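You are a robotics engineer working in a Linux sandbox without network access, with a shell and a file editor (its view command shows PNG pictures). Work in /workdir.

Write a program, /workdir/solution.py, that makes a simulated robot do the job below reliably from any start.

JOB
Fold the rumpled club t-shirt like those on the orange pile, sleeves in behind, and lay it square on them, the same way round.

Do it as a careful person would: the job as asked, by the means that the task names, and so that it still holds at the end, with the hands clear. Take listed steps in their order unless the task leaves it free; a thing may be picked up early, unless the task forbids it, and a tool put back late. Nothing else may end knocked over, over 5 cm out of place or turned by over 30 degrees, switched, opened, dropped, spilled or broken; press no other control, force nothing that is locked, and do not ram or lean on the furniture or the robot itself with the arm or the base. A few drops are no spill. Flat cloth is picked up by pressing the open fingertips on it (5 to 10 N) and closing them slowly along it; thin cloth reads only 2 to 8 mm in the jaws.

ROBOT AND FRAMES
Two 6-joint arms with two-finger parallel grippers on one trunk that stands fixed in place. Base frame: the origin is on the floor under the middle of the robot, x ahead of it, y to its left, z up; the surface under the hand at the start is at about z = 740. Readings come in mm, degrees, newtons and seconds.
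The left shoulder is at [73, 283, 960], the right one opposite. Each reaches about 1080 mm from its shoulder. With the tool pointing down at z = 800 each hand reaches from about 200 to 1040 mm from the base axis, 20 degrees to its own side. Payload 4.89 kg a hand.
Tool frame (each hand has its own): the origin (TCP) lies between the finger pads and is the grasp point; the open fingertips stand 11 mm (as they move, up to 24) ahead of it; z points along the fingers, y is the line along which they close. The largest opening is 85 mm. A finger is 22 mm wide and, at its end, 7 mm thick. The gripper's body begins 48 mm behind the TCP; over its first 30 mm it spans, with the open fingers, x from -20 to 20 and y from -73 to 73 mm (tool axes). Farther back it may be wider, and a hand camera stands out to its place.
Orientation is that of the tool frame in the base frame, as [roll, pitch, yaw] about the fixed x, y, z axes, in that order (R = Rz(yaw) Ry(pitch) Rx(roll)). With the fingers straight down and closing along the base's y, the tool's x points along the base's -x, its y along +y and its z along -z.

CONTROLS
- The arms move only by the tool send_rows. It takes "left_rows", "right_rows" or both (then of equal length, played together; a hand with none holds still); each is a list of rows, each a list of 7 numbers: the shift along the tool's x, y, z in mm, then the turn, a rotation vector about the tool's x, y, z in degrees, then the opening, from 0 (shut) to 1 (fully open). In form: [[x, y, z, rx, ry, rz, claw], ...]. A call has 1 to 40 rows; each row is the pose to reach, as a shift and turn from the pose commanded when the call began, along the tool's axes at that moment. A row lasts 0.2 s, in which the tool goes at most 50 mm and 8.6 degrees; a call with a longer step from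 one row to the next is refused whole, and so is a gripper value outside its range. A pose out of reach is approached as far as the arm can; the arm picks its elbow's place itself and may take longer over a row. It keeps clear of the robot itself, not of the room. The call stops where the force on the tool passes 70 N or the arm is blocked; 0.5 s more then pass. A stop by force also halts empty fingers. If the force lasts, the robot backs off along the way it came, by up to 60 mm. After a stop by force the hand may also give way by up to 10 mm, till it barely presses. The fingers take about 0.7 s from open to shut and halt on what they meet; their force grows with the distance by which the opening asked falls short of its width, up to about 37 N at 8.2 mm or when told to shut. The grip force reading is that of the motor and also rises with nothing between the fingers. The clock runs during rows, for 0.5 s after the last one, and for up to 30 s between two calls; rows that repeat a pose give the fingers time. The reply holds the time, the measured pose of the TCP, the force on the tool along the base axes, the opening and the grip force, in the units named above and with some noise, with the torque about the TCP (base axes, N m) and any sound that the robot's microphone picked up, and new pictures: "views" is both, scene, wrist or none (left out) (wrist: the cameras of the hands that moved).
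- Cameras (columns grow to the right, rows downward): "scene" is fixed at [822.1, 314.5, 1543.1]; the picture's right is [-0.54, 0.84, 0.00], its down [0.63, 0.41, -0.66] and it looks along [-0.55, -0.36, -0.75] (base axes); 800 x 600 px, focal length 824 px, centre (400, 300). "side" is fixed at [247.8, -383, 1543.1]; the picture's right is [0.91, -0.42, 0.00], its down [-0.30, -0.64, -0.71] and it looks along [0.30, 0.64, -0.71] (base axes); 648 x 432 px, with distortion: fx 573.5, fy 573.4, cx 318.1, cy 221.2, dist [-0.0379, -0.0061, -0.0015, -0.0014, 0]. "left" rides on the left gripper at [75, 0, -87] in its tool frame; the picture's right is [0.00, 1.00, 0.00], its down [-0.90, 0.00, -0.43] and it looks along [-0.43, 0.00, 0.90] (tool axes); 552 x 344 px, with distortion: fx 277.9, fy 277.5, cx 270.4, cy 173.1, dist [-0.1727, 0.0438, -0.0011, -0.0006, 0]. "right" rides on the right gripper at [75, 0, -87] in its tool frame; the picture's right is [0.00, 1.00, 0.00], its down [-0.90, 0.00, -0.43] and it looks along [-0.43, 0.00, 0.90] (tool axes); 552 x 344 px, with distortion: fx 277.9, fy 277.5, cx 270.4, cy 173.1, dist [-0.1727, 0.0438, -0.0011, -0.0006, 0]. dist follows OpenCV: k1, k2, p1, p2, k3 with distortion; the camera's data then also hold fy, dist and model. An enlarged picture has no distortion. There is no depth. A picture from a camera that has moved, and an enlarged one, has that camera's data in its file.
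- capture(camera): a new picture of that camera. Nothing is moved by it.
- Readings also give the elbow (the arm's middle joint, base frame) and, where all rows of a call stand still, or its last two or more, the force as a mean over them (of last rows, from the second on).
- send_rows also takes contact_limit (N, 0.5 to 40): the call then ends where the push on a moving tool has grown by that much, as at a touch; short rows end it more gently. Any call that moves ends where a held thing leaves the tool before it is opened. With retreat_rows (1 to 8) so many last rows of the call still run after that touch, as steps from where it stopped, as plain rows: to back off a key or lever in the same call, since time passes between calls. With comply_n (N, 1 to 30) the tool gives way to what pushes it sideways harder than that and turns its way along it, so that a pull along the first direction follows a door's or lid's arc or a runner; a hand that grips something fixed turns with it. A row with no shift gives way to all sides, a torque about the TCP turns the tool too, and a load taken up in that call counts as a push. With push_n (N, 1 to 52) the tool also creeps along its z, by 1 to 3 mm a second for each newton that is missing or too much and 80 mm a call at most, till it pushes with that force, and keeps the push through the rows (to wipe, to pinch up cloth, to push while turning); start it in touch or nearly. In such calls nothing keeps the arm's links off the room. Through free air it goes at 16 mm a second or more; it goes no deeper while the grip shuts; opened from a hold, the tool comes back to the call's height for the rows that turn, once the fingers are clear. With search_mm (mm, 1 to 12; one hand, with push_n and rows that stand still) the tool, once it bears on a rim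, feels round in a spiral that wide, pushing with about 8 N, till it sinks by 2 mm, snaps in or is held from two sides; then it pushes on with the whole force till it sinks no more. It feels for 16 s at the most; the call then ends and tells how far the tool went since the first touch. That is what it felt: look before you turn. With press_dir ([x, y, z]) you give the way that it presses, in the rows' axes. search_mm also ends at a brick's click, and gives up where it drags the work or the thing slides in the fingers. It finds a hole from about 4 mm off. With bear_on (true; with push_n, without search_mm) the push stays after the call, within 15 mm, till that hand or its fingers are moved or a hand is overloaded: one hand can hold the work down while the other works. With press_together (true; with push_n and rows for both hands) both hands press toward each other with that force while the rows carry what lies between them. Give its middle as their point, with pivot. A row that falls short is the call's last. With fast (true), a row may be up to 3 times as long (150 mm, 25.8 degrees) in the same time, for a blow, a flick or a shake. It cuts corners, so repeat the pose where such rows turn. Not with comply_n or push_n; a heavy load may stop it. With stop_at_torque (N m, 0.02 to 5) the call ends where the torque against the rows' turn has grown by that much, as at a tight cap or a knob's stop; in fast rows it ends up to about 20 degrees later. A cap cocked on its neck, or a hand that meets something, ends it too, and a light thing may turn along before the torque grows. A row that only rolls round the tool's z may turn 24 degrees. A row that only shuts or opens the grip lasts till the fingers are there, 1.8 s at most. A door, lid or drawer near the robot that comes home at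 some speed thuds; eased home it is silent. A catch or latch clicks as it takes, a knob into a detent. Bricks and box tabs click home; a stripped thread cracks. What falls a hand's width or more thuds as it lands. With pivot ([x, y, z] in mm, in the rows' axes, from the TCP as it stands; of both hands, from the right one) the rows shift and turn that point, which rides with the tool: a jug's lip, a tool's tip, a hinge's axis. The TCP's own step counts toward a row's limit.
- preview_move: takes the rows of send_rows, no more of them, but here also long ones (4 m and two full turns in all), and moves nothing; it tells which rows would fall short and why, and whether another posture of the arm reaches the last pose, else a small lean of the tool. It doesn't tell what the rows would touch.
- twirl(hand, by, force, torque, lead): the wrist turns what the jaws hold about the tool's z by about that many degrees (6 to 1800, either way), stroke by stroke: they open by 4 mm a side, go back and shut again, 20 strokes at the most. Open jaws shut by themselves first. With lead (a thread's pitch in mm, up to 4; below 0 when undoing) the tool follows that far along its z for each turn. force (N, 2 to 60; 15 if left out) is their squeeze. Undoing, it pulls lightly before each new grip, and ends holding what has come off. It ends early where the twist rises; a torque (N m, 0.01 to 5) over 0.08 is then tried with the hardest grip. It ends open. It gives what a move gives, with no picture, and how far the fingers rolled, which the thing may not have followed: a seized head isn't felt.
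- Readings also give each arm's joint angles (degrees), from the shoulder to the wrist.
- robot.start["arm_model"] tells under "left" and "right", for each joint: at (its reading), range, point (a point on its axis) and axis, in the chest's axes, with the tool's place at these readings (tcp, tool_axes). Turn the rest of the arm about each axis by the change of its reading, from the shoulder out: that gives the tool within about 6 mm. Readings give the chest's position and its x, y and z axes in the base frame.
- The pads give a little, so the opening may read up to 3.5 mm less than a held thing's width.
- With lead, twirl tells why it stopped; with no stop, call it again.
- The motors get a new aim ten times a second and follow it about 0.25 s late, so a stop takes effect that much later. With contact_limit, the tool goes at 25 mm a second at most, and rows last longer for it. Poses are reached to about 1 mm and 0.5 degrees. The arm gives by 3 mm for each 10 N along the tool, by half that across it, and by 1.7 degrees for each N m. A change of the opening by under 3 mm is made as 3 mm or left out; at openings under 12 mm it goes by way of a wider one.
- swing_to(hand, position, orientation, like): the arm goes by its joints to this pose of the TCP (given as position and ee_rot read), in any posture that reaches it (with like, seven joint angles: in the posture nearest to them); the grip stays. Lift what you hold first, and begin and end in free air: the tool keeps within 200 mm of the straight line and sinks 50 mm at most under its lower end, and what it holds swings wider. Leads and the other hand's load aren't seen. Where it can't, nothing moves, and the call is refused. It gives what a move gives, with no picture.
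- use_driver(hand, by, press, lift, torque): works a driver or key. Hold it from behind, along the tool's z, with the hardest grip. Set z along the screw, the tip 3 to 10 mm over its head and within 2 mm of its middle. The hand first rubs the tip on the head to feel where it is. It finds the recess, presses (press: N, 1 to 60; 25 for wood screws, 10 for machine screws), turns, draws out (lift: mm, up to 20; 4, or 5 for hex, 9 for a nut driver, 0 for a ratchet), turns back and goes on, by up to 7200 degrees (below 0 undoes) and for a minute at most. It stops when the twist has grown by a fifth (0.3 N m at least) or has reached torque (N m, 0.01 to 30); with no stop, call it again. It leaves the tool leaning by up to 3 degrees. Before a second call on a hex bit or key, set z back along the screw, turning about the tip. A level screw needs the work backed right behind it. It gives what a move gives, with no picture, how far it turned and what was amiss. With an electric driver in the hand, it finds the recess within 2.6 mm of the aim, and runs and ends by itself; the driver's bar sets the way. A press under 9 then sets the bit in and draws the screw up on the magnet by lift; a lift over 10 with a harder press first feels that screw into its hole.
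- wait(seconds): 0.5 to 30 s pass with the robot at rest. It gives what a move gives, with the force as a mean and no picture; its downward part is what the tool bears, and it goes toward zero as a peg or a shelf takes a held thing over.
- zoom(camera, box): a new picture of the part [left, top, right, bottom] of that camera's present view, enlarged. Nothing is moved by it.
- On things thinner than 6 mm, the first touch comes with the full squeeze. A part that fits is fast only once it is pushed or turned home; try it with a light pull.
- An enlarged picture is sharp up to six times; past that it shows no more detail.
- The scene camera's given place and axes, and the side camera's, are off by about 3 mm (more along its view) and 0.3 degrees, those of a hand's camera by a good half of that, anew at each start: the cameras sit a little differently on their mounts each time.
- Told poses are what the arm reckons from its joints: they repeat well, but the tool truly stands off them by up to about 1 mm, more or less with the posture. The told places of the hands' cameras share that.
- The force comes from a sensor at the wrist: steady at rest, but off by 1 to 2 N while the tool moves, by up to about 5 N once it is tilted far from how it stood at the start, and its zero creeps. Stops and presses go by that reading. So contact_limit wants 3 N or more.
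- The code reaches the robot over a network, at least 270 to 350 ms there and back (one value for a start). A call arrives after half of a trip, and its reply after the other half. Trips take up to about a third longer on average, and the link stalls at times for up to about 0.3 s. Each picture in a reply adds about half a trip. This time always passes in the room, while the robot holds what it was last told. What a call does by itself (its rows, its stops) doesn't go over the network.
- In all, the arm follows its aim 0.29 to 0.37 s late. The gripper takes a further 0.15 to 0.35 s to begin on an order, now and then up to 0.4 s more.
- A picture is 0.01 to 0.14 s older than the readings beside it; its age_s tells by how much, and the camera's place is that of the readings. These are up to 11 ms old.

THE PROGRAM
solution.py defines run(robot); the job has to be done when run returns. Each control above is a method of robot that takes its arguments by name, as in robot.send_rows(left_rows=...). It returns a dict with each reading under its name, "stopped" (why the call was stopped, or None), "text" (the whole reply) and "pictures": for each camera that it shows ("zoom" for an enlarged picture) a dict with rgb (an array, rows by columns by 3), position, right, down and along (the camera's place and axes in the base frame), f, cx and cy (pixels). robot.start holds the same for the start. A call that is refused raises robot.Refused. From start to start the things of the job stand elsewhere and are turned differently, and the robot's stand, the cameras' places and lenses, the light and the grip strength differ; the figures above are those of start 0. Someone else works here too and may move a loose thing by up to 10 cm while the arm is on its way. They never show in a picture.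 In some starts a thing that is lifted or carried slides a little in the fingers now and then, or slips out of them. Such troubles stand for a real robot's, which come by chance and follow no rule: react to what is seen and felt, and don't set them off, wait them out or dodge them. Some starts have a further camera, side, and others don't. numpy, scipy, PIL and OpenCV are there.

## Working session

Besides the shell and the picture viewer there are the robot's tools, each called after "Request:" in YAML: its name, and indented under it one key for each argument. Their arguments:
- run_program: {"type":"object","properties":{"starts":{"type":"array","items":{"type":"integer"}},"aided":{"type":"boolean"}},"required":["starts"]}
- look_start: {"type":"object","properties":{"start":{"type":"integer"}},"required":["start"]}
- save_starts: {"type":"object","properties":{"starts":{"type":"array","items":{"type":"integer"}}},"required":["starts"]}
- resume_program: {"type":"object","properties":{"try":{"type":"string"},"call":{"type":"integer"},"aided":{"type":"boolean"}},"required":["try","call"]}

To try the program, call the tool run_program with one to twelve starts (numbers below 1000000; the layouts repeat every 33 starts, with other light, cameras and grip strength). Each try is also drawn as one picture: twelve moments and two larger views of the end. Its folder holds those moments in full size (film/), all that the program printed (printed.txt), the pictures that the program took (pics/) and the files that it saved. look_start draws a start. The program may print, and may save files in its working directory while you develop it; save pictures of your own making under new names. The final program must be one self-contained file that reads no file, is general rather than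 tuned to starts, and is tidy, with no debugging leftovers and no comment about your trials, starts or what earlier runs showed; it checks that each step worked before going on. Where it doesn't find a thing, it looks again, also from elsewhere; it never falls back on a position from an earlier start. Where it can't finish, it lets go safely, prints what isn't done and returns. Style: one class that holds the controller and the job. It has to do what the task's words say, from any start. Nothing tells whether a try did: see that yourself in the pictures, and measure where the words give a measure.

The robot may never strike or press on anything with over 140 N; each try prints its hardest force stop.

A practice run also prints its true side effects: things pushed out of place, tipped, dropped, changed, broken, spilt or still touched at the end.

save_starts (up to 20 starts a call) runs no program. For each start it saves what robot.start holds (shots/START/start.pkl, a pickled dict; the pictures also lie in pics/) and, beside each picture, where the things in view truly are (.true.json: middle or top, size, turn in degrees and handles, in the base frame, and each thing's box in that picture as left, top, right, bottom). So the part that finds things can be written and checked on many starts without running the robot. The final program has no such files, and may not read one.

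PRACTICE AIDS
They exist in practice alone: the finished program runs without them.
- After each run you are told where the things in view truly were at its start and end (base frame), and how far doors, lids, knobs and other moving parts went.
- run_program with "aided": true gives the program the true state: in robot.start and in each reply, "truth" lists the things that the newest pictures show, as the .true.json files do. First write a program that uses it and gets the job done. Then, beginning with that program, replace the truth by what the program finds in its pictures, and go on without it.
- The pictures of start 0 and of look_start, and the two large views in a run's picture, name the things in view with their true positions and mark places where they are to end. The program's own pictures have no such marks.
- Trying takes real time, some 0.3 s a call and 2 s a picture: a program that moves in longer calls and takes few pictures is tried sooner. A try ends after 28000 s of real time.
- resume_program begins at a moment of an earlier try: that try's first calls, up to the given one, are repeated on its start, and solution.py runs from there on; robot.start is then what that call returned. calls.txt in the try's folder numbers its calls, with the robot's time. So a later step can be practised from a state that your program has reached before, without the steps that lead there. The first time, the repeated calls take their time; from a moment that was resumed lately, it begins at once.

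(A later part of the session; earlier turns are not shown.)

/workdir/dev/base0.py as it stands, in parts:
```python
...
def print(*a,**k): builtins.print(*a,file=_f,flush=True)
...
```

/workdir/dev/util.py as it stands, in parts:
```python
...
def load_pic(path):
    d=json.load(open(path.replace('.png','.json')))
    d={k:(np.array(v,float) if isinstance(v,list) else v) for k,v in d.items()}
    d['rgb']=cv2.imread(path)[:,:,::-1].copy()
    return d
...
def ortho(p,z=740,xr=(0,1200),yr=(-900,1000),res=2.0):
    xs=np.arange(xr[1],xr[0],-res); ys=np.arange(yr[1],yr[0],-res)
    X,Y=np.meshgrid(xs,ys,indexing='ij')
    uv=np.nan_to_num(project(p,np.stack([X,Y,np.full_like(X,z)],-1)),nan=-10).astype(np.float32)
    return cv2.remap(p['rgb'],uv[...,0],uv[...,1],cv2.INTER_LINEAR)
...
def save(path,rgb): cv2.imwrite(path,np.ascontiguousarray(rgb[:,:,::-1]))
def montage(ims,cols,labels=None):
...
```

```bash
cd /workdir; for s in 0 3 12 5 7 13; do echo == $s; cat runs/008_start$s/log.txt | cut -c1-200; done | grep -v '^\[open\|^\[up\|^\[pre'
```

```text
== 0
0 cc swing 1
   T [[428,30,742],[484,-31,745],[472,-87,741],[463,93,741],[592,-48,749]] 0.17 828.0 
[down] t=5.8  l:[446,90,763] F[0,1,8] w54.9 g2 r:[480,-89,764] F[0,0,8] w55.9 g2
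[close] t=13.9  l:[445,91,768] F[2,0,5] w7.3 g5 r:[479,-90,769] F[2,1,5] w4.7 g34
[regrip] t=16.6  l:[446,91,769] F[0,0,2] w4.7 g25
[lift] t=20.2  l:[484,359,1247] F[0,-1,-1] w4.7 g26 r:[481,-19,1248] F[0,1,0] w4.7 g34
[taut] t=22.8  row 5 (right hand): the force on the tool changed by as much as  l:[483,389,1248] F[-1,-2,0] w4.7 g25 r:[481,-48,1248] F[0,1,0] w4.4 g34
   T [[461,181,1058],[459,12,1186],[479,-48,1222],[464,410,1210],[475,172,1077]] 0.18 1255.0 
[swing] t=27.1  l:[480,384,1251] F[0,-1,0] w4.7 g24 r:[479,-44,1251] F[0,1,0] w4.7 g33
   T [[424,184,1060],[457,11,1188],[477,-43,1225],[458,405,1216],[445,172,1079]] 0.2 1258.0 
[lay] t=32.9  l:[326,384,788] F[0,0,0] w4.7 g24 r:[305,-42,784] F[0,0,1] w4.7 g34
   T [[454,172,742],[327,19,748],[303,-42,757],[326,400,742],[445,162,751]] 0.3 801.0 
[look] t=39.2  l:[480,169,1280] F[-1,0,-1] w85.3 g0 r:[419,-400,1101] F[0,0,0] w85.3 g0
   T [[454,172,742],[327,22,748],[294,-42,745],[328,397,741],[445,163,749]] 0.31 799.0 
no hem
== 3
3 cc swing 0
   T [[408,-63,742],[476,-111,745],[477,-167,741],[428,6,741],[586,-103,749]] 0.17 828.0 
[down] t=6.1  l:[412,-1,763] F[0,0,6] w56.0 g1 r:[485,-169,764] F[1,0,8] w55.2 g1
[close] t=16.3  l:[411,0,768] F[0,0,6] w4.0 g26 r:[485,-170,769] F[1,2,6] w6.8 g7
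[lift] t=19.9  l:[482,210,1248] F[0,-1,0] w4.0 g26 r:[481,-170,1248] F[0,1,0] w6.4 g6
[taut] t=22.9  row 6 (left hand): the force on the tool changed by as much as w l:[482,253,1249] F[0,-3,0] w4.0 g26 r:[481,-213,1250] F[0,2,0] w6.0 g6
   T [[467,35,1048],[465,-114,1169],[482,-206,1233],[461,270,1207],[474,24,1093]] 0.19 1256.0 
[swing] t=26.2  l:[478,248,1251] F[0,-3,1] w4.0 g26 r:[478,-207,1250] F[0,2,0] w6.0 g6
   T [[567,36,1099],[476,-103,1156],[479,-201,1234],[462,261,1204],[535,23,1101]] 0.21 1258.0 
[lay] t=31.4  l:[278,246,778] F[0,-2,1] w4.0 g26 r:[282,-208,778] F[1,1,0] w6.0 g6
   T [[456,51,748],[340,-96,751],[282,-201,761],[292,263,741],[413,22,746]] 0.32 793.0 
[look] t=38.8  l:[481,22,1279] F[-1,0,0] w84.8 g0 r:[420,-400,1100] F[0,0,0] w84.8 g0
   T [[455,51,748],[340,-96,751],[273,-196,756],[295,262,741],[415,20,746]] 0.32 794.0 
no hem
== 12
12 cc big 1
   T [[366,118,742],[407,45,745],[383,-6,741],[414,171,741],[509,5,749]] 0.18 828.0 
[down] t=4.9  l:[396,172,763] F[-1,0,6] w55.2 g1 r:[389,-11,764] F[0,1,8] w55.6 g2
[close] t=13.7  l:[397,172,768] F[2,0,5] w3.6 g42 r:[389,-12,769] F[1,1,6] w6.4 g9
[regrip] t=16.1  r:[389,-12,770] F[1,1,1] w4.8 g34
[lift] t=19.5  l:[482,320,1248] F[-1,-1,-1] w3.6 g42 r:[482,-59,1246] F[1,2,0] w4.8 g34
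[taut] t=21.4  row 3 (right hand): the force on the tool changed by as much as  l:[481,335,1248] F[0,0,-1] w3.6 g41 r:[482,-73,1247] F[0,0,0] w4.8 g34
   T [[448,68,1083],[474,-24,1178],[480,-70,1222],[460,354,1211],[469,132,1061]] 0.18 1269.0 
[swing] t=24.4  l:[482,331,1248] F[1,0,-2] w3.6 g42 r:[482,-69,1247] F[2,1,-3] w4.8 g34
   T [[486,67,1074],[485,-17,1179],[480,-64,1223],[467,349,1207],[529,134,1064]] 0.19 1270.0 
[lay] t=29.6  l:[315,330,788] F[1,0,0] w3.6 g42 r:[304,-67,786] F[1,1,0] w4.8 g33
   T [[412,58,742],[339,-15,751],[302,-62,762],[316,347,744],[461,126,745]] 0.33 811.0 
[look] t=36.6  l:[479,130,1281] F[-2,0,0] w85.2 g0 r:[421,-400,1100] F[1,1,0] w85.2 g0
   T [[412,58,742],[339,-14,752],[291,-65,750],[318,347,741],[462,125,743]] 0.36 788.0 
no hem
== 5
5 cn swing 1
   T [[394,-23,742],[460,-71,745],[460,-128,741],[415,46,741],[570,-66,749]] 0.18 828.0 
[down] t=8.0  l:[398,40,764] F[1,1,6] w54.8 g2 r:[564,-72,765] F[-3,-2,13] w55.7 g4
[close] t=17.1  l:[398,40,768] F[2,0,5] w5.5 g5 r:[565,-72,772] F[-1,0,6] w7.2 g7
[regrip] t=20.2  l:[398,40,769] F[2,0,2] w3.5 g40 r:[567,-72,773] F[-1,0,4] w4.3 g25
[lift] t=23.6  l:[482,183,1248] F[0,0,0] w3.5 g40 r:[477,-46,1247] F[0,1,-1] w4.1 g25
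[taut] t=25.4  row 3 (left hand): the force on the tool changed by as much as w l:[482,197,1248] F[0,-2,0] w3.5 g40 r:[478,-59,1247] F[0,2,0] w4.1 g24
   T [[450,234,952],[480,-26,853],[468,-70,1017],[477,204,1201],[479,-64,1231]] 0.13 1258.0 
[swing] t=29.6  l:[480,193,1251] F[0,0,0] w3.5 g40 r:[480,-54,1252] F[0,1,-1] w4.1 g24
   T [[373,215,968],[383,-3,862],[449,-40,1022],[475,202,1202],[481,-58,1237]] 0.2 1262.0 
[lay] t=35.7  l:[281,192,777] F[0,0,1] w3.5 g40 r:[280,-54,779] F[2,1,2] w4.1 g24
   T [[534,240,742],[621,-26,742],[461,-73,763],[299,200,741],[281,-57,764]] 0.59 788.0 
[look] t=43.2  l:[481,68,1279] F[0,0,-1] w85.3 g0 r:[421,-401,1099] F[0,0,0] w85.3 g0
   T [[534,240,742],[621,-26,742],[462,-73,763],[308,196,745],[293,-57,783]] 0.61 785.0 
no hem
== 7
7 c1  1
   T [[446,25,742],[502,-36,745],[490,-91,741],[482,88,741],[610,-54,749]] 0.18 828.0 
[down] t=4.5  l:[464,86,763] F[-1,0,5] w55.3 g1
[close] t=9.5  l:[465,86,768] F[1,1,5] w4.5 g24
[lift] t=15.2  l:[450,218,1379] F[0,0,-1] w4.5 g24 r:[420,-399,1100] F[0,0,-1] w85.0 g0
   T [[479,281,1094],[394,181,909],[398,256,915],[428,236,1356],[521,200,1114]] 0.11 1385.0 
[shake] t=17.6  l:[451,220,1380] F[0,0,-1] w3.8 g24
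   T [[489,252,1090],[391,179,909],[404,239,912],[427,237,1354],[515,192,1114]] 0.1 1387.0 
[strip] t=23.8  l:[449,499,790] F[0,-1,0] w3.8 g24
   T [[440,290,742],[389,40,745],[414,79,741],[421,506,756],[506,250,741]] 0.39 797.0 
[peek] t=27.4  r:[450,20,1151] F[0,0,1] w85.0 g0
[down] t=32.7  r:[389,53,763] F[0,0,3] w55.3 g0
[close] t=41.9  r:[390,53,767] F[2,0,5] w7.3 g4
[regrip] t=44.7  r:[390,53,767] F[0,0,2] w3.1 g30
[lift] t=48.3  l:[479,384,1249] F[0,0,-1] w3.8 g24 r:[484,-45,1248] F[0,1,0] w3.1 g29
[taut] t=51.1  row 5 (right hand): the force on the tool changed by as much as  l:[480,421,1250] F[0,-2,-1] w3.8 g24 r:[483,-82,1248] F[0,2,0] w3.1 g30
   T [[459,177,1061],[481,-90,1222],[489,84,908],[456,438,1221],[463,328,993]] 0.14 1256.0 
[lay] t=56.0  l:[328,416,790] F[0,-2,0] w3.8 g24 r:[306,-78,784] F[0,1,0] w3.1 g30
   T [[455,162,741],[305,-86,758],[636,68,747],[320,429,741],[550,329,742]] 0.65 796.0 
[look] t=63.2  l:[481,170,1280] F[0,-1,0] w84.7 g0 r:[421,-400,1100] F[0,-1,1] w85.0 g0
   T [[458,168,742],[276,-31,742],[631,65,747],[321,428,741],[551,331,742]] 0.65 787.0 
no hem
== 13
13 t1  1
   T [[415,26,742],[488,-14,745],[495,-70,741],[427,97,741],[596,6,749]] 0.18 828.0 
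[down] t=4.8  l:[511,-31,826] F[0,0,0] w40.0 g0
[close] t=19.1  l:[511,-31,826] F[0,0,1] w1.9 g43
[lift] t=24.8  l:[452,261,1379] F[0,0,-1] w1.9 g43 r:[420,-400,1099] F[0,0,0] w85.2 g0
   T [[379,232,1149],[453,249,1243],[405,314,987],[372,359,929],[530,271,950]] 0.12 1369.0 
[shake] t=27.1  l:[449,260,1380] F[0,0,-1] w1.9 g43
   T [[393,212,1151],[454,246,1246],[404,283,984],[382,317,920],[522,212,955]] 0.11 1370.0 
[strip] t=33.3  l:[451,539,789] F[0,-1,1] w1.9 g43
   T [[312,394,749],[420,459,763],[422,199,769],[405,210,741],[550,186,742]] 0.33 809.0 
[peek] t=36.9  r:[450,60,1151] F[-1,-1,-1] w85.2 g0
[down] t=42.1  r:[550,199,765] F[-1,-1,9] w55.9 g3
[close] t=50.8  r:[550,198,770] F[-2,0,5] w7.2 g8
[regrip] t=53.9  r:[550,198,772] F[-1,0,2] w4.8 g43
[lift] t=57.3  l:[479,377,1249] F[0,0,-1] w1.9 g43 r:[481,42,1246] F[-1,1,0] w4.3 g43
[taut] t=59.6  row 4 (left hand): the force on the tool changed by as much as w l:[480,401,1250] F[0,-2,0] w1.9 g43 r:[481,19,1247] F[-1,2,0] w4.3 g43
   T [[446,412,1003],[450,352,1139],[458,99,1027],[499,53,995],[485,-7,1229]] 0.12 1247.0 
[lay] t=64.5  l:[326,397,789] F[0,-2,1] w1.9 g43 r:[304,23,785] F[0,2,0] w4.3 g43
   T [[504,416,745],[400,349,745],[473,88,741],[532,37,751],[308,-3,768]] 0.46 785.0 
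[look] t=71.3  l:[480,211,1279] F[1,0,0] w85.2 g0 r:[418,-400,1101] F[-1,0,0] w85.2 g0
   T [[508,415,743],[402,347,745],[472,87,741],[531,36,750],[274,7,755]] 0.52 781.0 
no hem
```

```bash
cd /workdir; for s in 15 18; do echo == $s; cat runs/008_start$s/log.txt | cut -c1-330; done; ls runs/008_start1/pics; cat dev/show.py dev/util.py
```

```text
== 15
15 probe  0
[survey] t=3.1  l:[499,300,1301] F[0,0,-1] w85.1 g0 r:[499,-200,1300] F[0,0,1] w85.1 g0
[look] t=6.8  r:[639,1,1101] F[0,0,1] w85.1 g0 l:[600,499,1199] F[0,1,-1] w85.1 g0
[x] t=11.9  l:[502,300,1050] F[0,0,1] w42.3 g0 r:[500,0,1050] F[0,-1,1] w43.1 g0
(330, 240, 170, 0) every row is in reach
(330, 240, 150, 0) every row is in reach
(330, 240, 130, 0) every row is in reach
(330, 240, 150, 6) every row is in reach
(330, 240, 130, 15) every row is in reach
(330, 240, 110, 20) every row is in reach
(560, 250, 170, 0) every row is in reach
(560, 250, 150, 0) every row is in reach
(560, 250, 130, 0) every row is in reach
(560, 250, 150, 6) every row is in reach
(560, 250, 130, 15) every row is in reach
(560, 250, 110, 20) every row is in reach
(500, -250, 170, 0) every row is in reach
(500, -250, 150, 0) every row is in reach
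(500, -250, 130, 0) every row is in reach
(500, -250, 150, 6) every row is in reach
(500, -250, 130, 15) every row is in reach
(500, -250, 110, 20) every row is in reach
(750, 200, 170, 0) every row is in reach
(750, 200, 150, 0) every row is in reach
(750, 200, 130, 0) every row is in reach
(750, 200, 150, 6) every row is in reach
(750, 200, 130, 15) every row is in reach
(750, 200, 110, 20) every row is in reach
== 18
18 probe  0
[survey] t=2.4  l:[500,300,1300] F[-1,0,-1] w85.1 g0 r:[500,-200,1300] F[-1,0,1] w85.1 g0
[look] t=6.0  r:[640,0,1099] F[-1,0,1] w85.1 g0 l:[598,500,1200] F[-1,0,-1] w85.1 g0
[x] t=10.9  l:[500,301,1050] F[0,0,0] w42.5 g0 r:[500,-1,1051] F[-1,0,0] w42.5 g0
(850, 250, 20) right hand would fall short: row 1 (row 1: joint 3 at its end (1 is at the shoulder); short by 87.0 mm and 4.0 degrees; no clear posture reaches the last pose from here)
(850, 250, 35) right hand would fall short: row 1 (row 1: joint 3 at its end (1 is at the shoulder); short by 43.0 mm and 3.0 degrees; no clear posture reaches the last pose from here)
(850, 250, 50) right hand would fall short: row 1 (row 1: joint 3 at its end (1 is at the shoulder); short by 12.0 mm and 1.0 degrees; no clear posture reaches the last pose from here)
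(900, 200, 20) right hand would fall short: row 1 (row 1: joint 3 at its end (1 is at the shoulder); short by 104.0 mm and 4.0 degrees; no clear posture reaches the last pose from here)
(900, 200, 35) right hand would fall short: row 1 (row 1: joint 3 at its end (1 is at the shoulder); short by 63.0 mm and 5.0 degrees; no clear posture reaches the last pose from here)
(900, 200, 50) right hand would fall short: row 1 (row 1: joint 3 at its end (1 is at the shoulder); short by 33.0 mm and 3.0 degrees; no clear posture reaches the last pose from here)
(800, 300, 20) right hand would fall short: row 1 (row 1: joint 3 at its end (1 is at the shoulder); short by 79.0 mm and 3.0 degrees; no clear posture reaches the last pose from here)
(800, 300, 35) right hand would fall short: row 1 (row 1: joint 3 at its end (1 is at the shoulder); short by 29.0 mm and 2.0 degrees; no clear posture reaches the last pose from here)
(800, 300, 50) every row is in reach
('Lfar', 0) every row is in reach
('Rfar', 0) every row is in reach
('Lfar', 200) every row is in reach
('Rfar', 200) every row is in reach
('Lfar', 400) every row is in reach
('Rfar', 400) right hand would fall short: row 1 (row 1: joint 3 at its end (1 is at the shoulder); short by 109.0 mm and 20.0 degrees; no clear posture reaches the last pose from here)
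000_left.json
000_left.png
000_right.json
000_right.png
000_scene.json
000_scene.png
000_side.json
000_side.png
007_scene.json
007_scene.png
008_scene.json
008_scene.png
013_left.json
013_left.png
013_right.json
013_right.png
013_scene.json
013_scene.png
014_zoom.json
014_zoom.png
015_zoom.json
015_zoom.png
022_scene.json
022_scene.png
027_left.json
027_left.png
027_right.json
027_right.png
027_scene.json
027_scene.png
028_zoom.json
028_zoom.png
029_zoom.json
029_zoom.png
036_scene.json
036_scene.png
041_left.json
041_left.png
041_right.json
041_right.png
041_scene.json
041_scene.png
042_zoom.json
042_zoom.png
043_zoom.json
043_zoom.png
import sys
from util import *
# show.py run cam cols width [filter...]
def show(runs,cam,cols,width,sel=None,out='../pics/a.png'):
    ims=[];lab=[]
    for run in runs:
        for f in sorted(glob.glob(f'../runs/{run}/pics/*.png')):
            n=os.path.basename(f)[:-4]
            if not any(n.endswith(c) for c in cam.split(',')): continue
            if sel and not(sel[0]<=int(n[:3])<=sel[1]): continue
            im=cv2.imread(f)[:,:,::-1]; ims.append(cv2.resize(im,(width,int(im.shape[0]*width/im.shape[1])),interpolation=cv2.INTER_AREA)); lab.append(run.split('start')[1]+' '+n)
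    save(out,montage(ims,cols,lab))
if __name__=='__main__':
    a=sys.argv; show(a[1].split(','),a[2],int(a[3]),int(a[4]),(int(a[5]),int(a[6])) if len(a)>5 else None)
import numpy as np, cv2, json, pickle, glob, os
def load_pic(path):
    d=json.load(open(path.replace('.png','.json')))
    d={k:(np.array(v,float) if isinstance(v,list) else v) for k,v in d.items()}
    d['rgb']=cv2.imread(path)[:,:,::-1].copy()
    return d
def project(p,P):
    P=np.asarray(P,float)-p['position']
    z=P@p['along']; zz=np.where(z>1,z,np.nan)
    x=P@p['right']/zz; y=P@p['down']/zz
    if p.get('dist') is not None:
        k1,k2,p1,p2,k3=p['dist']; r2=x*x+y*y
        r2=np.where(r2<2.2,r2,np.nan)
        g=1+k1*r2+k2*r2*r2+k3*r2**3
        x,y=x*g+2*p1*x*y+p2*(r2+2*x*x), y*g+p1*(r2+2*y*y)+2*p2*x*y
    return np.stack([p['f']*x+p['cx'],p.get('fy',p['f'])*y+p['cy']],-1)
def ortho(p,z=740,xr=(0,1200),yr=(-900,1000),res=2.0):
    xs=np.arange(xr[1],xr[0],-res); ys=np.arange(yr[1],yr[0],-res)
    X,Y=np.meshgrid(xs,ys,indexing='ij')
    uv=np.nan_to_num(project(p,np.stack([X,Y,np.full_like(X,z)],-1)),nan=-10).astype(np.float32)
    return cv2.remap(p['rgb'],uv[...,0],uv[...,1],cv2.INTER_LINEAR)
def grid(im,xr=(0,1200),yr=(-900,1000),res=2.0,step=100):
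    im=im.copy()
    for x in range(int(np.ceil(xr[0]/step))*step,xr[1]+1,step):
        r=int((xr[1]-x)/res); cv2.line(im,(0,r),(8,r),(0,255,0),1); cv2.putText(im,str(x),(10,r+4),0,0.35,(0,255,0),1)
        for y in range(int(np.ceil(yr[0]/step))*step,yr[1]+1,step):
            cv2.circle(im,(int((yr[1]-y)/res),r),1,(0,160,255),-1)
    for y in range(int(np.ceil(yr[0]/step))*step,yr[1]+1,step):
        c=int((yr[1]-y)/res); cv2.putText(im,str(y),(c-12,im.shape[0]-4),0,0.33,(0,255,0),1)
    return im
def save(path,rgb): cv2.imwrite(path,np.ascontiguousarray(rgb[:,:,::-1]))
def montage(ims,cols,labels=None):
    h=max(i.shape[0] for i in ims); w=max(i.shape[1] for i in ims)
    rows=(len(ims)+cols-1)//cols
    out=np.zeros((rows*h,cols*w,3),np.uint8)
    for k,im in enumerate(ims):
        r,c=divmod(k,cols); im=np.ascontiguousarray(im).copy()
        if labels is not None: cv2.putText(im,str(labels[k]),(4,16),0,0.5,(0,255,0),1,cv2.LINE_AA)
        out[r*h:r*h+im.shape[0],c*w:c*w+im.shape[1]]=im
    return out
```

```bash
cd /workdir/dev; cat > m1.py <<'E'
from util import *
import sys
ims=[];lab=[]
for s in (1,16,5,6,7,9,13,0):
    fs=sorted(glob.glob(f'../runs/008_start{s}/pics/*_zoom.png'))
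    for a,b in zip(fs[::2],fs[1::2]):
        pa,pb=load_pic(a),load_pic(b)
        yc=pa['position'][1]
        kw=dict(z=745,xr=(180,860),yr=(yc-380,yc+380),res=1.6)
        A,B=ortho(pa,**kw),ortho(pb,**kw)
        A=np.where(A.sum(2,keepdims=True)>0,A,B)
        ims.append(A);lab.append(f'{s} '+a[-12:-9])
print(pa['rgb'].shape)
save('../pics/a.png',montage(ims,4,lab))
E
python3 m1.py
```

```text
(347, 552, 3)
```

View /workdir/pics/a.png

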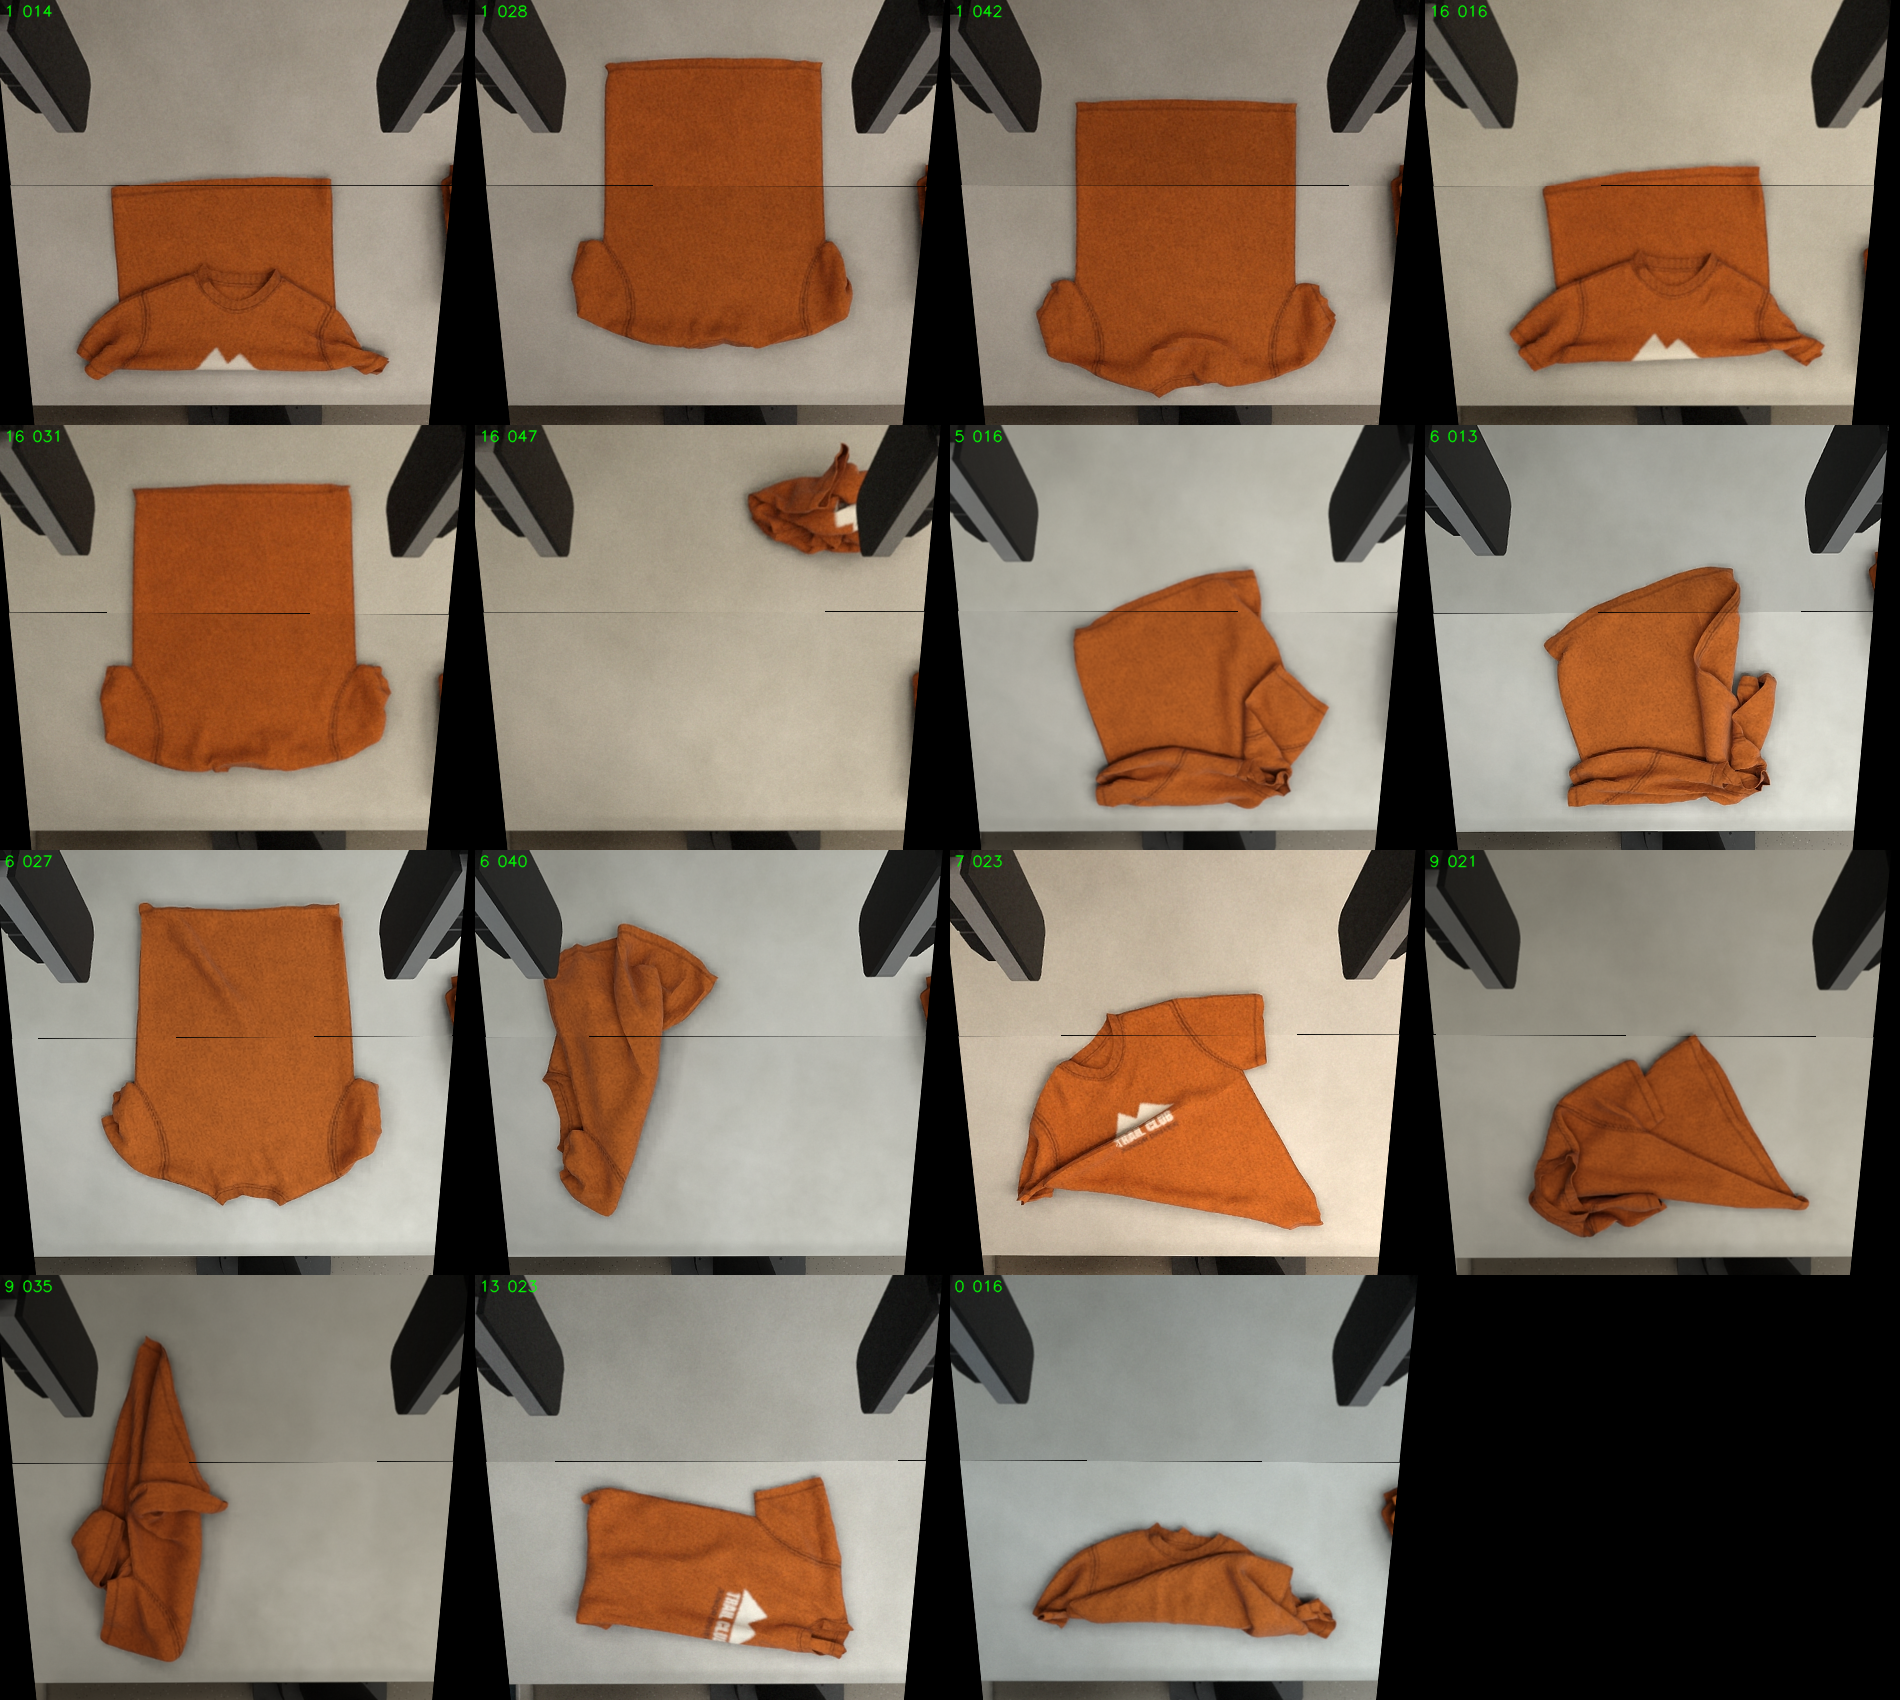

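```bash
cd /workdir/dev; python3 - <<'E'
import json,glob,pickle,numpy as np
print(open('layouts.json').read()[:600])
for s in range(20):
    fs=glob.glob(f'../shots/{s}/pics/*.true.json')
    things={}
    for f in fs:
        for t in json.load(open(f)) if isinstance(json.load(open(f)),list) else json.load(open(f)).get('things',[]):
            things[t['name']]=t
    if s==0: print(things)
    print(s,[(n[:12],np.round(t.get('centre',t.get('top',[0,0]))[:2]).astype(int).tolist(),t.get('yaw')) for n,t in things.items()])
E
```

```text
{"0": {"near": 210, "left": 656, "pile": [430.0, -277.0], "yaw": -68.0, "heap": [500.0, -5.0], "key": [529.1, 328.5, 1103.7]}, "1": {"near": 204, "left": 650, "pile": [477.0, -376.0], "yaw": -89.0, "heap": [534.0, 68.0], "key": [589.8, 267.9, 1045.9]}, "2": {"near": 212, "left": 804, "pile": [682.0, -155.0], "yaw": -85.0, "heap": [665.0, 166.0], "key": [548.1, 456.1, 1040.1]}, "3": {"near": 204, "left": 548, "pile": [437.0, -427.0], "yaw": -98.0, "heap": [486.0, -82.0], "key": [606.9, 137.9, 1039.6]}, "4": {"near": 306, "left": 650, "pile": [527.0, -395.0], "yaw": -82.0, "heap": [645.0, 58.0],
{'orange t-shirt': {'name': 'orange t-shirt', 'centre': [500.0, -5.0, 770.0], 'corners': [[427.0, 107.0, 755.0], [470.0, -107.0, 753.0], [604.0, -62.0, 746.0], [520.0, 93.0, 749.0]], 'top_z': 828.0, 'own_corners': [[428.0, 30.0, 742.0], [484.0, -31.0, 745.0], [472.0, -87.0, 741.0], [463.0, 93.0, 741.0]], 'lies_open': 0.17, 'neck': [592.0, -48.0, 749.0], 'box': [0, 15, 139, 145]}, 'folded orange t-shirt': {'name': 'folded orange t-shirt', 'centre': [438.0, -266.0, 750.0], 'size': [215.0, 244.0, 21.0], 'yaw': -71.0, 'tilt': 0, 'foot_top_z': [738.0, 762.0], 'box': [-18, 53, 8, 110]}}
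0 [('orange t-shi', [500, -5], None), ('folded orang', [438, -266], -71.0)]
1 [('orange t-shi', [534, 68], None), ('folded orang', [486, -372], -91.0)]
2 [('orange t-shi', [665, 166], None), ('folded orang', [694, -147], -87.0)]
3 [('orange t-shi', [486, -82], None), ('folded orang', [447, -431], -101.0)]
4 [('orange t-shi', [645, 58], None), ('folded orang', [539, -384], -85.0)]
5 [('orange t-shi', [471, -42], None), ('folded orang', [451, -367], -97.0)]
6 [('orange t-shi', [510, 107], None), ('folded orang', [561, -358], -83.0)]
7 [('orange t-shi', [518, -10], None), ('folded orang', [465, -334], -70.0)]
8 [('orange t-shi', [607, -55], None), ('folded orang', [540, -322], -102.0)]
9 [('orange t-shi', [523, 169], None), ('folded orang', [565, -244], -61.0)]
10 [('orange t-shi', [630, 278], None), ('folded orang', [575, -214], -96.0)]
11 [('orange t-shi', [552, -52], None), ('folded orang', [459, -388], -100.0)]
12 [('orange t-shi', [429, 67], None), ('folded orang', [550, -289], -91.0)]
13 [('orange t-shi', [495, 17], None), ('folded orang', [447, -290], -102.0)]
14 [('orange t-shi', [614, 192], None), ('folded orang', [680, -290], -97.0)]
15 [('orange t-shi', [771, 313], None), ('folded orang', [704, -8], -68.0)]
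16 [('orange t-shi', [542, -8], None), ('folded orang', [370, -284], -93.0)]
17 [('orange t-shi', [620, 114], None), ('folded orang', [514, -305], -106.0)]
18 [('orange t-shi', [640, 340], None), ('folded orang', [711, 37], -68.0)]
19 [('orange t-shi', [608, 35], None), ('folded orang', [455, -349], -110.0)]
```

```bash
cd /workdir/dev; python3 - <<'E'
import json
L=json.load(open('layouts.json'))
for k,v in L.items(): print(k,v['near'],v['left'],v['pile'],v['yaw'],v['heap'])
E
python3 show.py 008_start15,008_start18 left,right,zoom 4 480
```

```text
0 210 656 [430.0, -277.0] -68.0 [500.0, -5.0]
1 204 650 [477.0, -376.0] -89.0 [534.0, 68.0]
2 212 804 [682.0, -155.0] -85.0 [665.0, 166.0]
3 204 548 [437.0, -427.0] -98.0 [486.0, -82.0]
4 306 650 [527.0, -395.0] -82.0 [645.0, 58.0]
5 208 600 [442.0, -366.0] -94.0 [471.0, -42.0]
6 208 648 [550.0, -370.0] -80.0 [510.0, 107.0]
7 208 648 [457.0, -344.0] -68.0 [518.0, -10.0]
8 256 598 [530.0, -318.0] -100.0 [607.0, -55.0]
9 204 748 [559.0, -252.0] -58.0 [523.0, 169.0]
10 204 848 [566.0, -214.0] -93.0 [630.0, 278.0]
11 256 602 [450.0, -385.0] -97.0 [552.0, -52.0]
12 206 652 [541.0, -295.0] -88.0 [429.0, 67.0]
13 202 648 [437.0, -286.0] -100.0 [495.0, 17.0]
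14 184 748 [671.0, -288.0] -95.0 [614.0, 192.0]
15 196 896 [696.0, -17.0] -66.0 [771.0, 313.0]
16 208 650 [361.0, -287.0] -90.0 [542.0, -8.0]
17 312 756 [504.0, -303.0] -103.0 [620.0, 114.0]
18 352 996 [704.0, 29.0] -66.0 [640.0, 340.0]
19 254 596 [445.0, -349.0] -107.0 [608.0, 35.0]
```

View /workdir/pics/a.png

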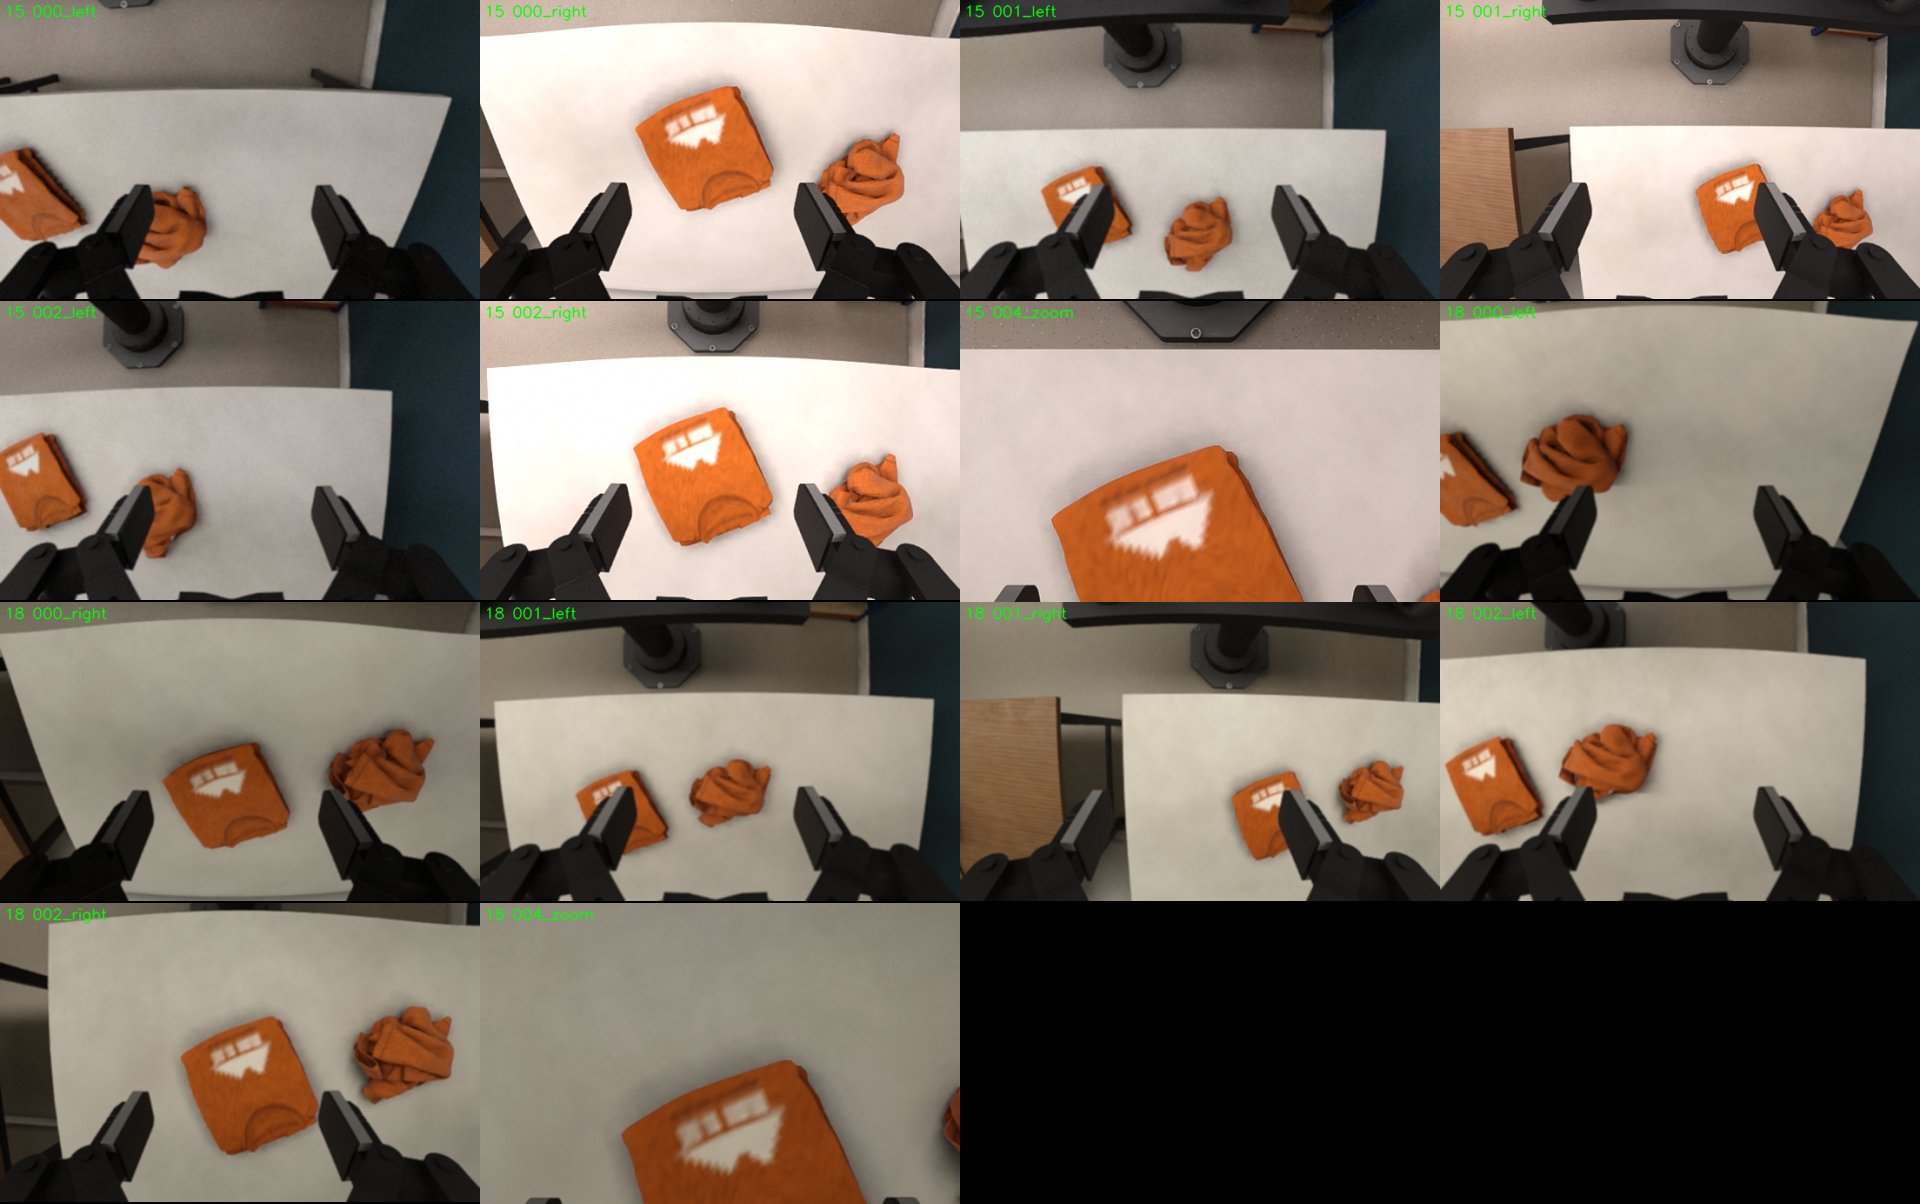

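```bash
cd /workdir; for r in 005 006 007; do echo == $r; grep -h "  T" runs/${r}_start0/printed.txt runs/${r}_start0/log.txt 2>/dev/null| tail -8 | cut -c1-200; ls runs/${r}_start0/pics | grep png | tr '\n' ' '; done; cd dev; python3 - <<'E'
from util import *
ims=[];lab=[]
for f in ['008_start1/pics/027_scene','008_start16/pics/030_scene','008_start6/pics/026_scene','008_start1/pics/041_scene']:
    p=load_pic('../runs/'+f+'.png'); ims.append(p['rgb']); lab.append(f)
save('../pics/a.png',montage(ims,2,lab))
E
```

```text
== 005
   T [[790,433,746],[797,208,754],[430,209,764],[427,449,741],[329,240,742]] 0.75 777.0 
   T [[790,433,746],[796,218,756],[431,196,762],[427,449,741],[329,242,742]] 0.75 776.0 
   T [[757,431,751],[796,218,756],[431,197,762],[437,269,752],[330,243,742]] 0.59 776.0 
   T [[771,331,758],[796,218,756],[421,181,761],[440,268,755],[330,238,742]] 0.58 772.0 
   T [[791,342,757],[796,218,756],[421,181,761],[440,268,755],[330,238,742]] 0.58 772.0 
   T [[791,342,757],[796,218,756],[421,181,761],[440,268,755],[330,238,742]] 0.58 772.0 
   T [[791,342,757],[796,218,756],[421,181,761],[440,268,755],[330,238,742]] 0.58 772.0 
030_zoom.png 034_left.png 034_right.png 035_left.png 035_right.png 036_left.png 036_right.png 036_scene.png 039_left.png 039_right.png 039_scene.png 048_left.png 056_left.png 057_left.png 059_scene.png 060_side.png == 006
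   T [[790,342,758],[794,215,756],[428,185,765],[437,269,755],[336,242,768]] 0.56 815.0 
   T [[790,342,758],[794,215,756],[417,182,761],[437,269,755],[327,241,742]] 0.59 772.0 
   T [[790,342,758],[794,215,756],[417,182,761],[437,269,755],[327,241,742]] 0.59 772.0 
064_side.png 068_left.png 068_right.png 069_left.png 069_right.png 070_left.png 070_right.png 070_scene.png 073_left.png 073_right.png 073_scene.png 074_side.png == 007
   T [[791,342,753],[796,218,756],[421,181,761],[440,268,755],[330,238,742]] 0.58 772.0 
   T [[786,336,755],[796,218,756],[421,181,760],[440,268,755],[330,238,742]] 0.58 772.0 
   T [[790,319,786],[779,202,771],[699,197,836],[689,276,858],[703,250,753]] 0.11 1006.0 
   T [[611,-155,852],[624,-263,847],[549,-288,911],[519,-213,921],[558,-237,822]] 0.11 1069.0 
   T [[520,-186,801],[569,-306,802],[449,-328,789],[416,-251,782],[530,-256,790]] 0.29 820.0 
   T [[522,-186,799],[571,-306,801],[450,-328,789],[416,-251,783],[531,-256,788]] 0.3 819.0 
065_side.png 069_left.png 069_right.png 070_left.png 070_right.png 071_left.png 071_right.png 071_scene.png 073_left.png 073_right.png 073_scene.png 076_left.png 076_right.png 078_left.png 078_right.png 079_left.png 079_right.png 079_scene.png 080_left.png 080_right.png 080_scene.png 081_left.png 081_right.png 081_scene.png 083_left.png 083_right.png 083_scene.png 084_zoom.png 
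```

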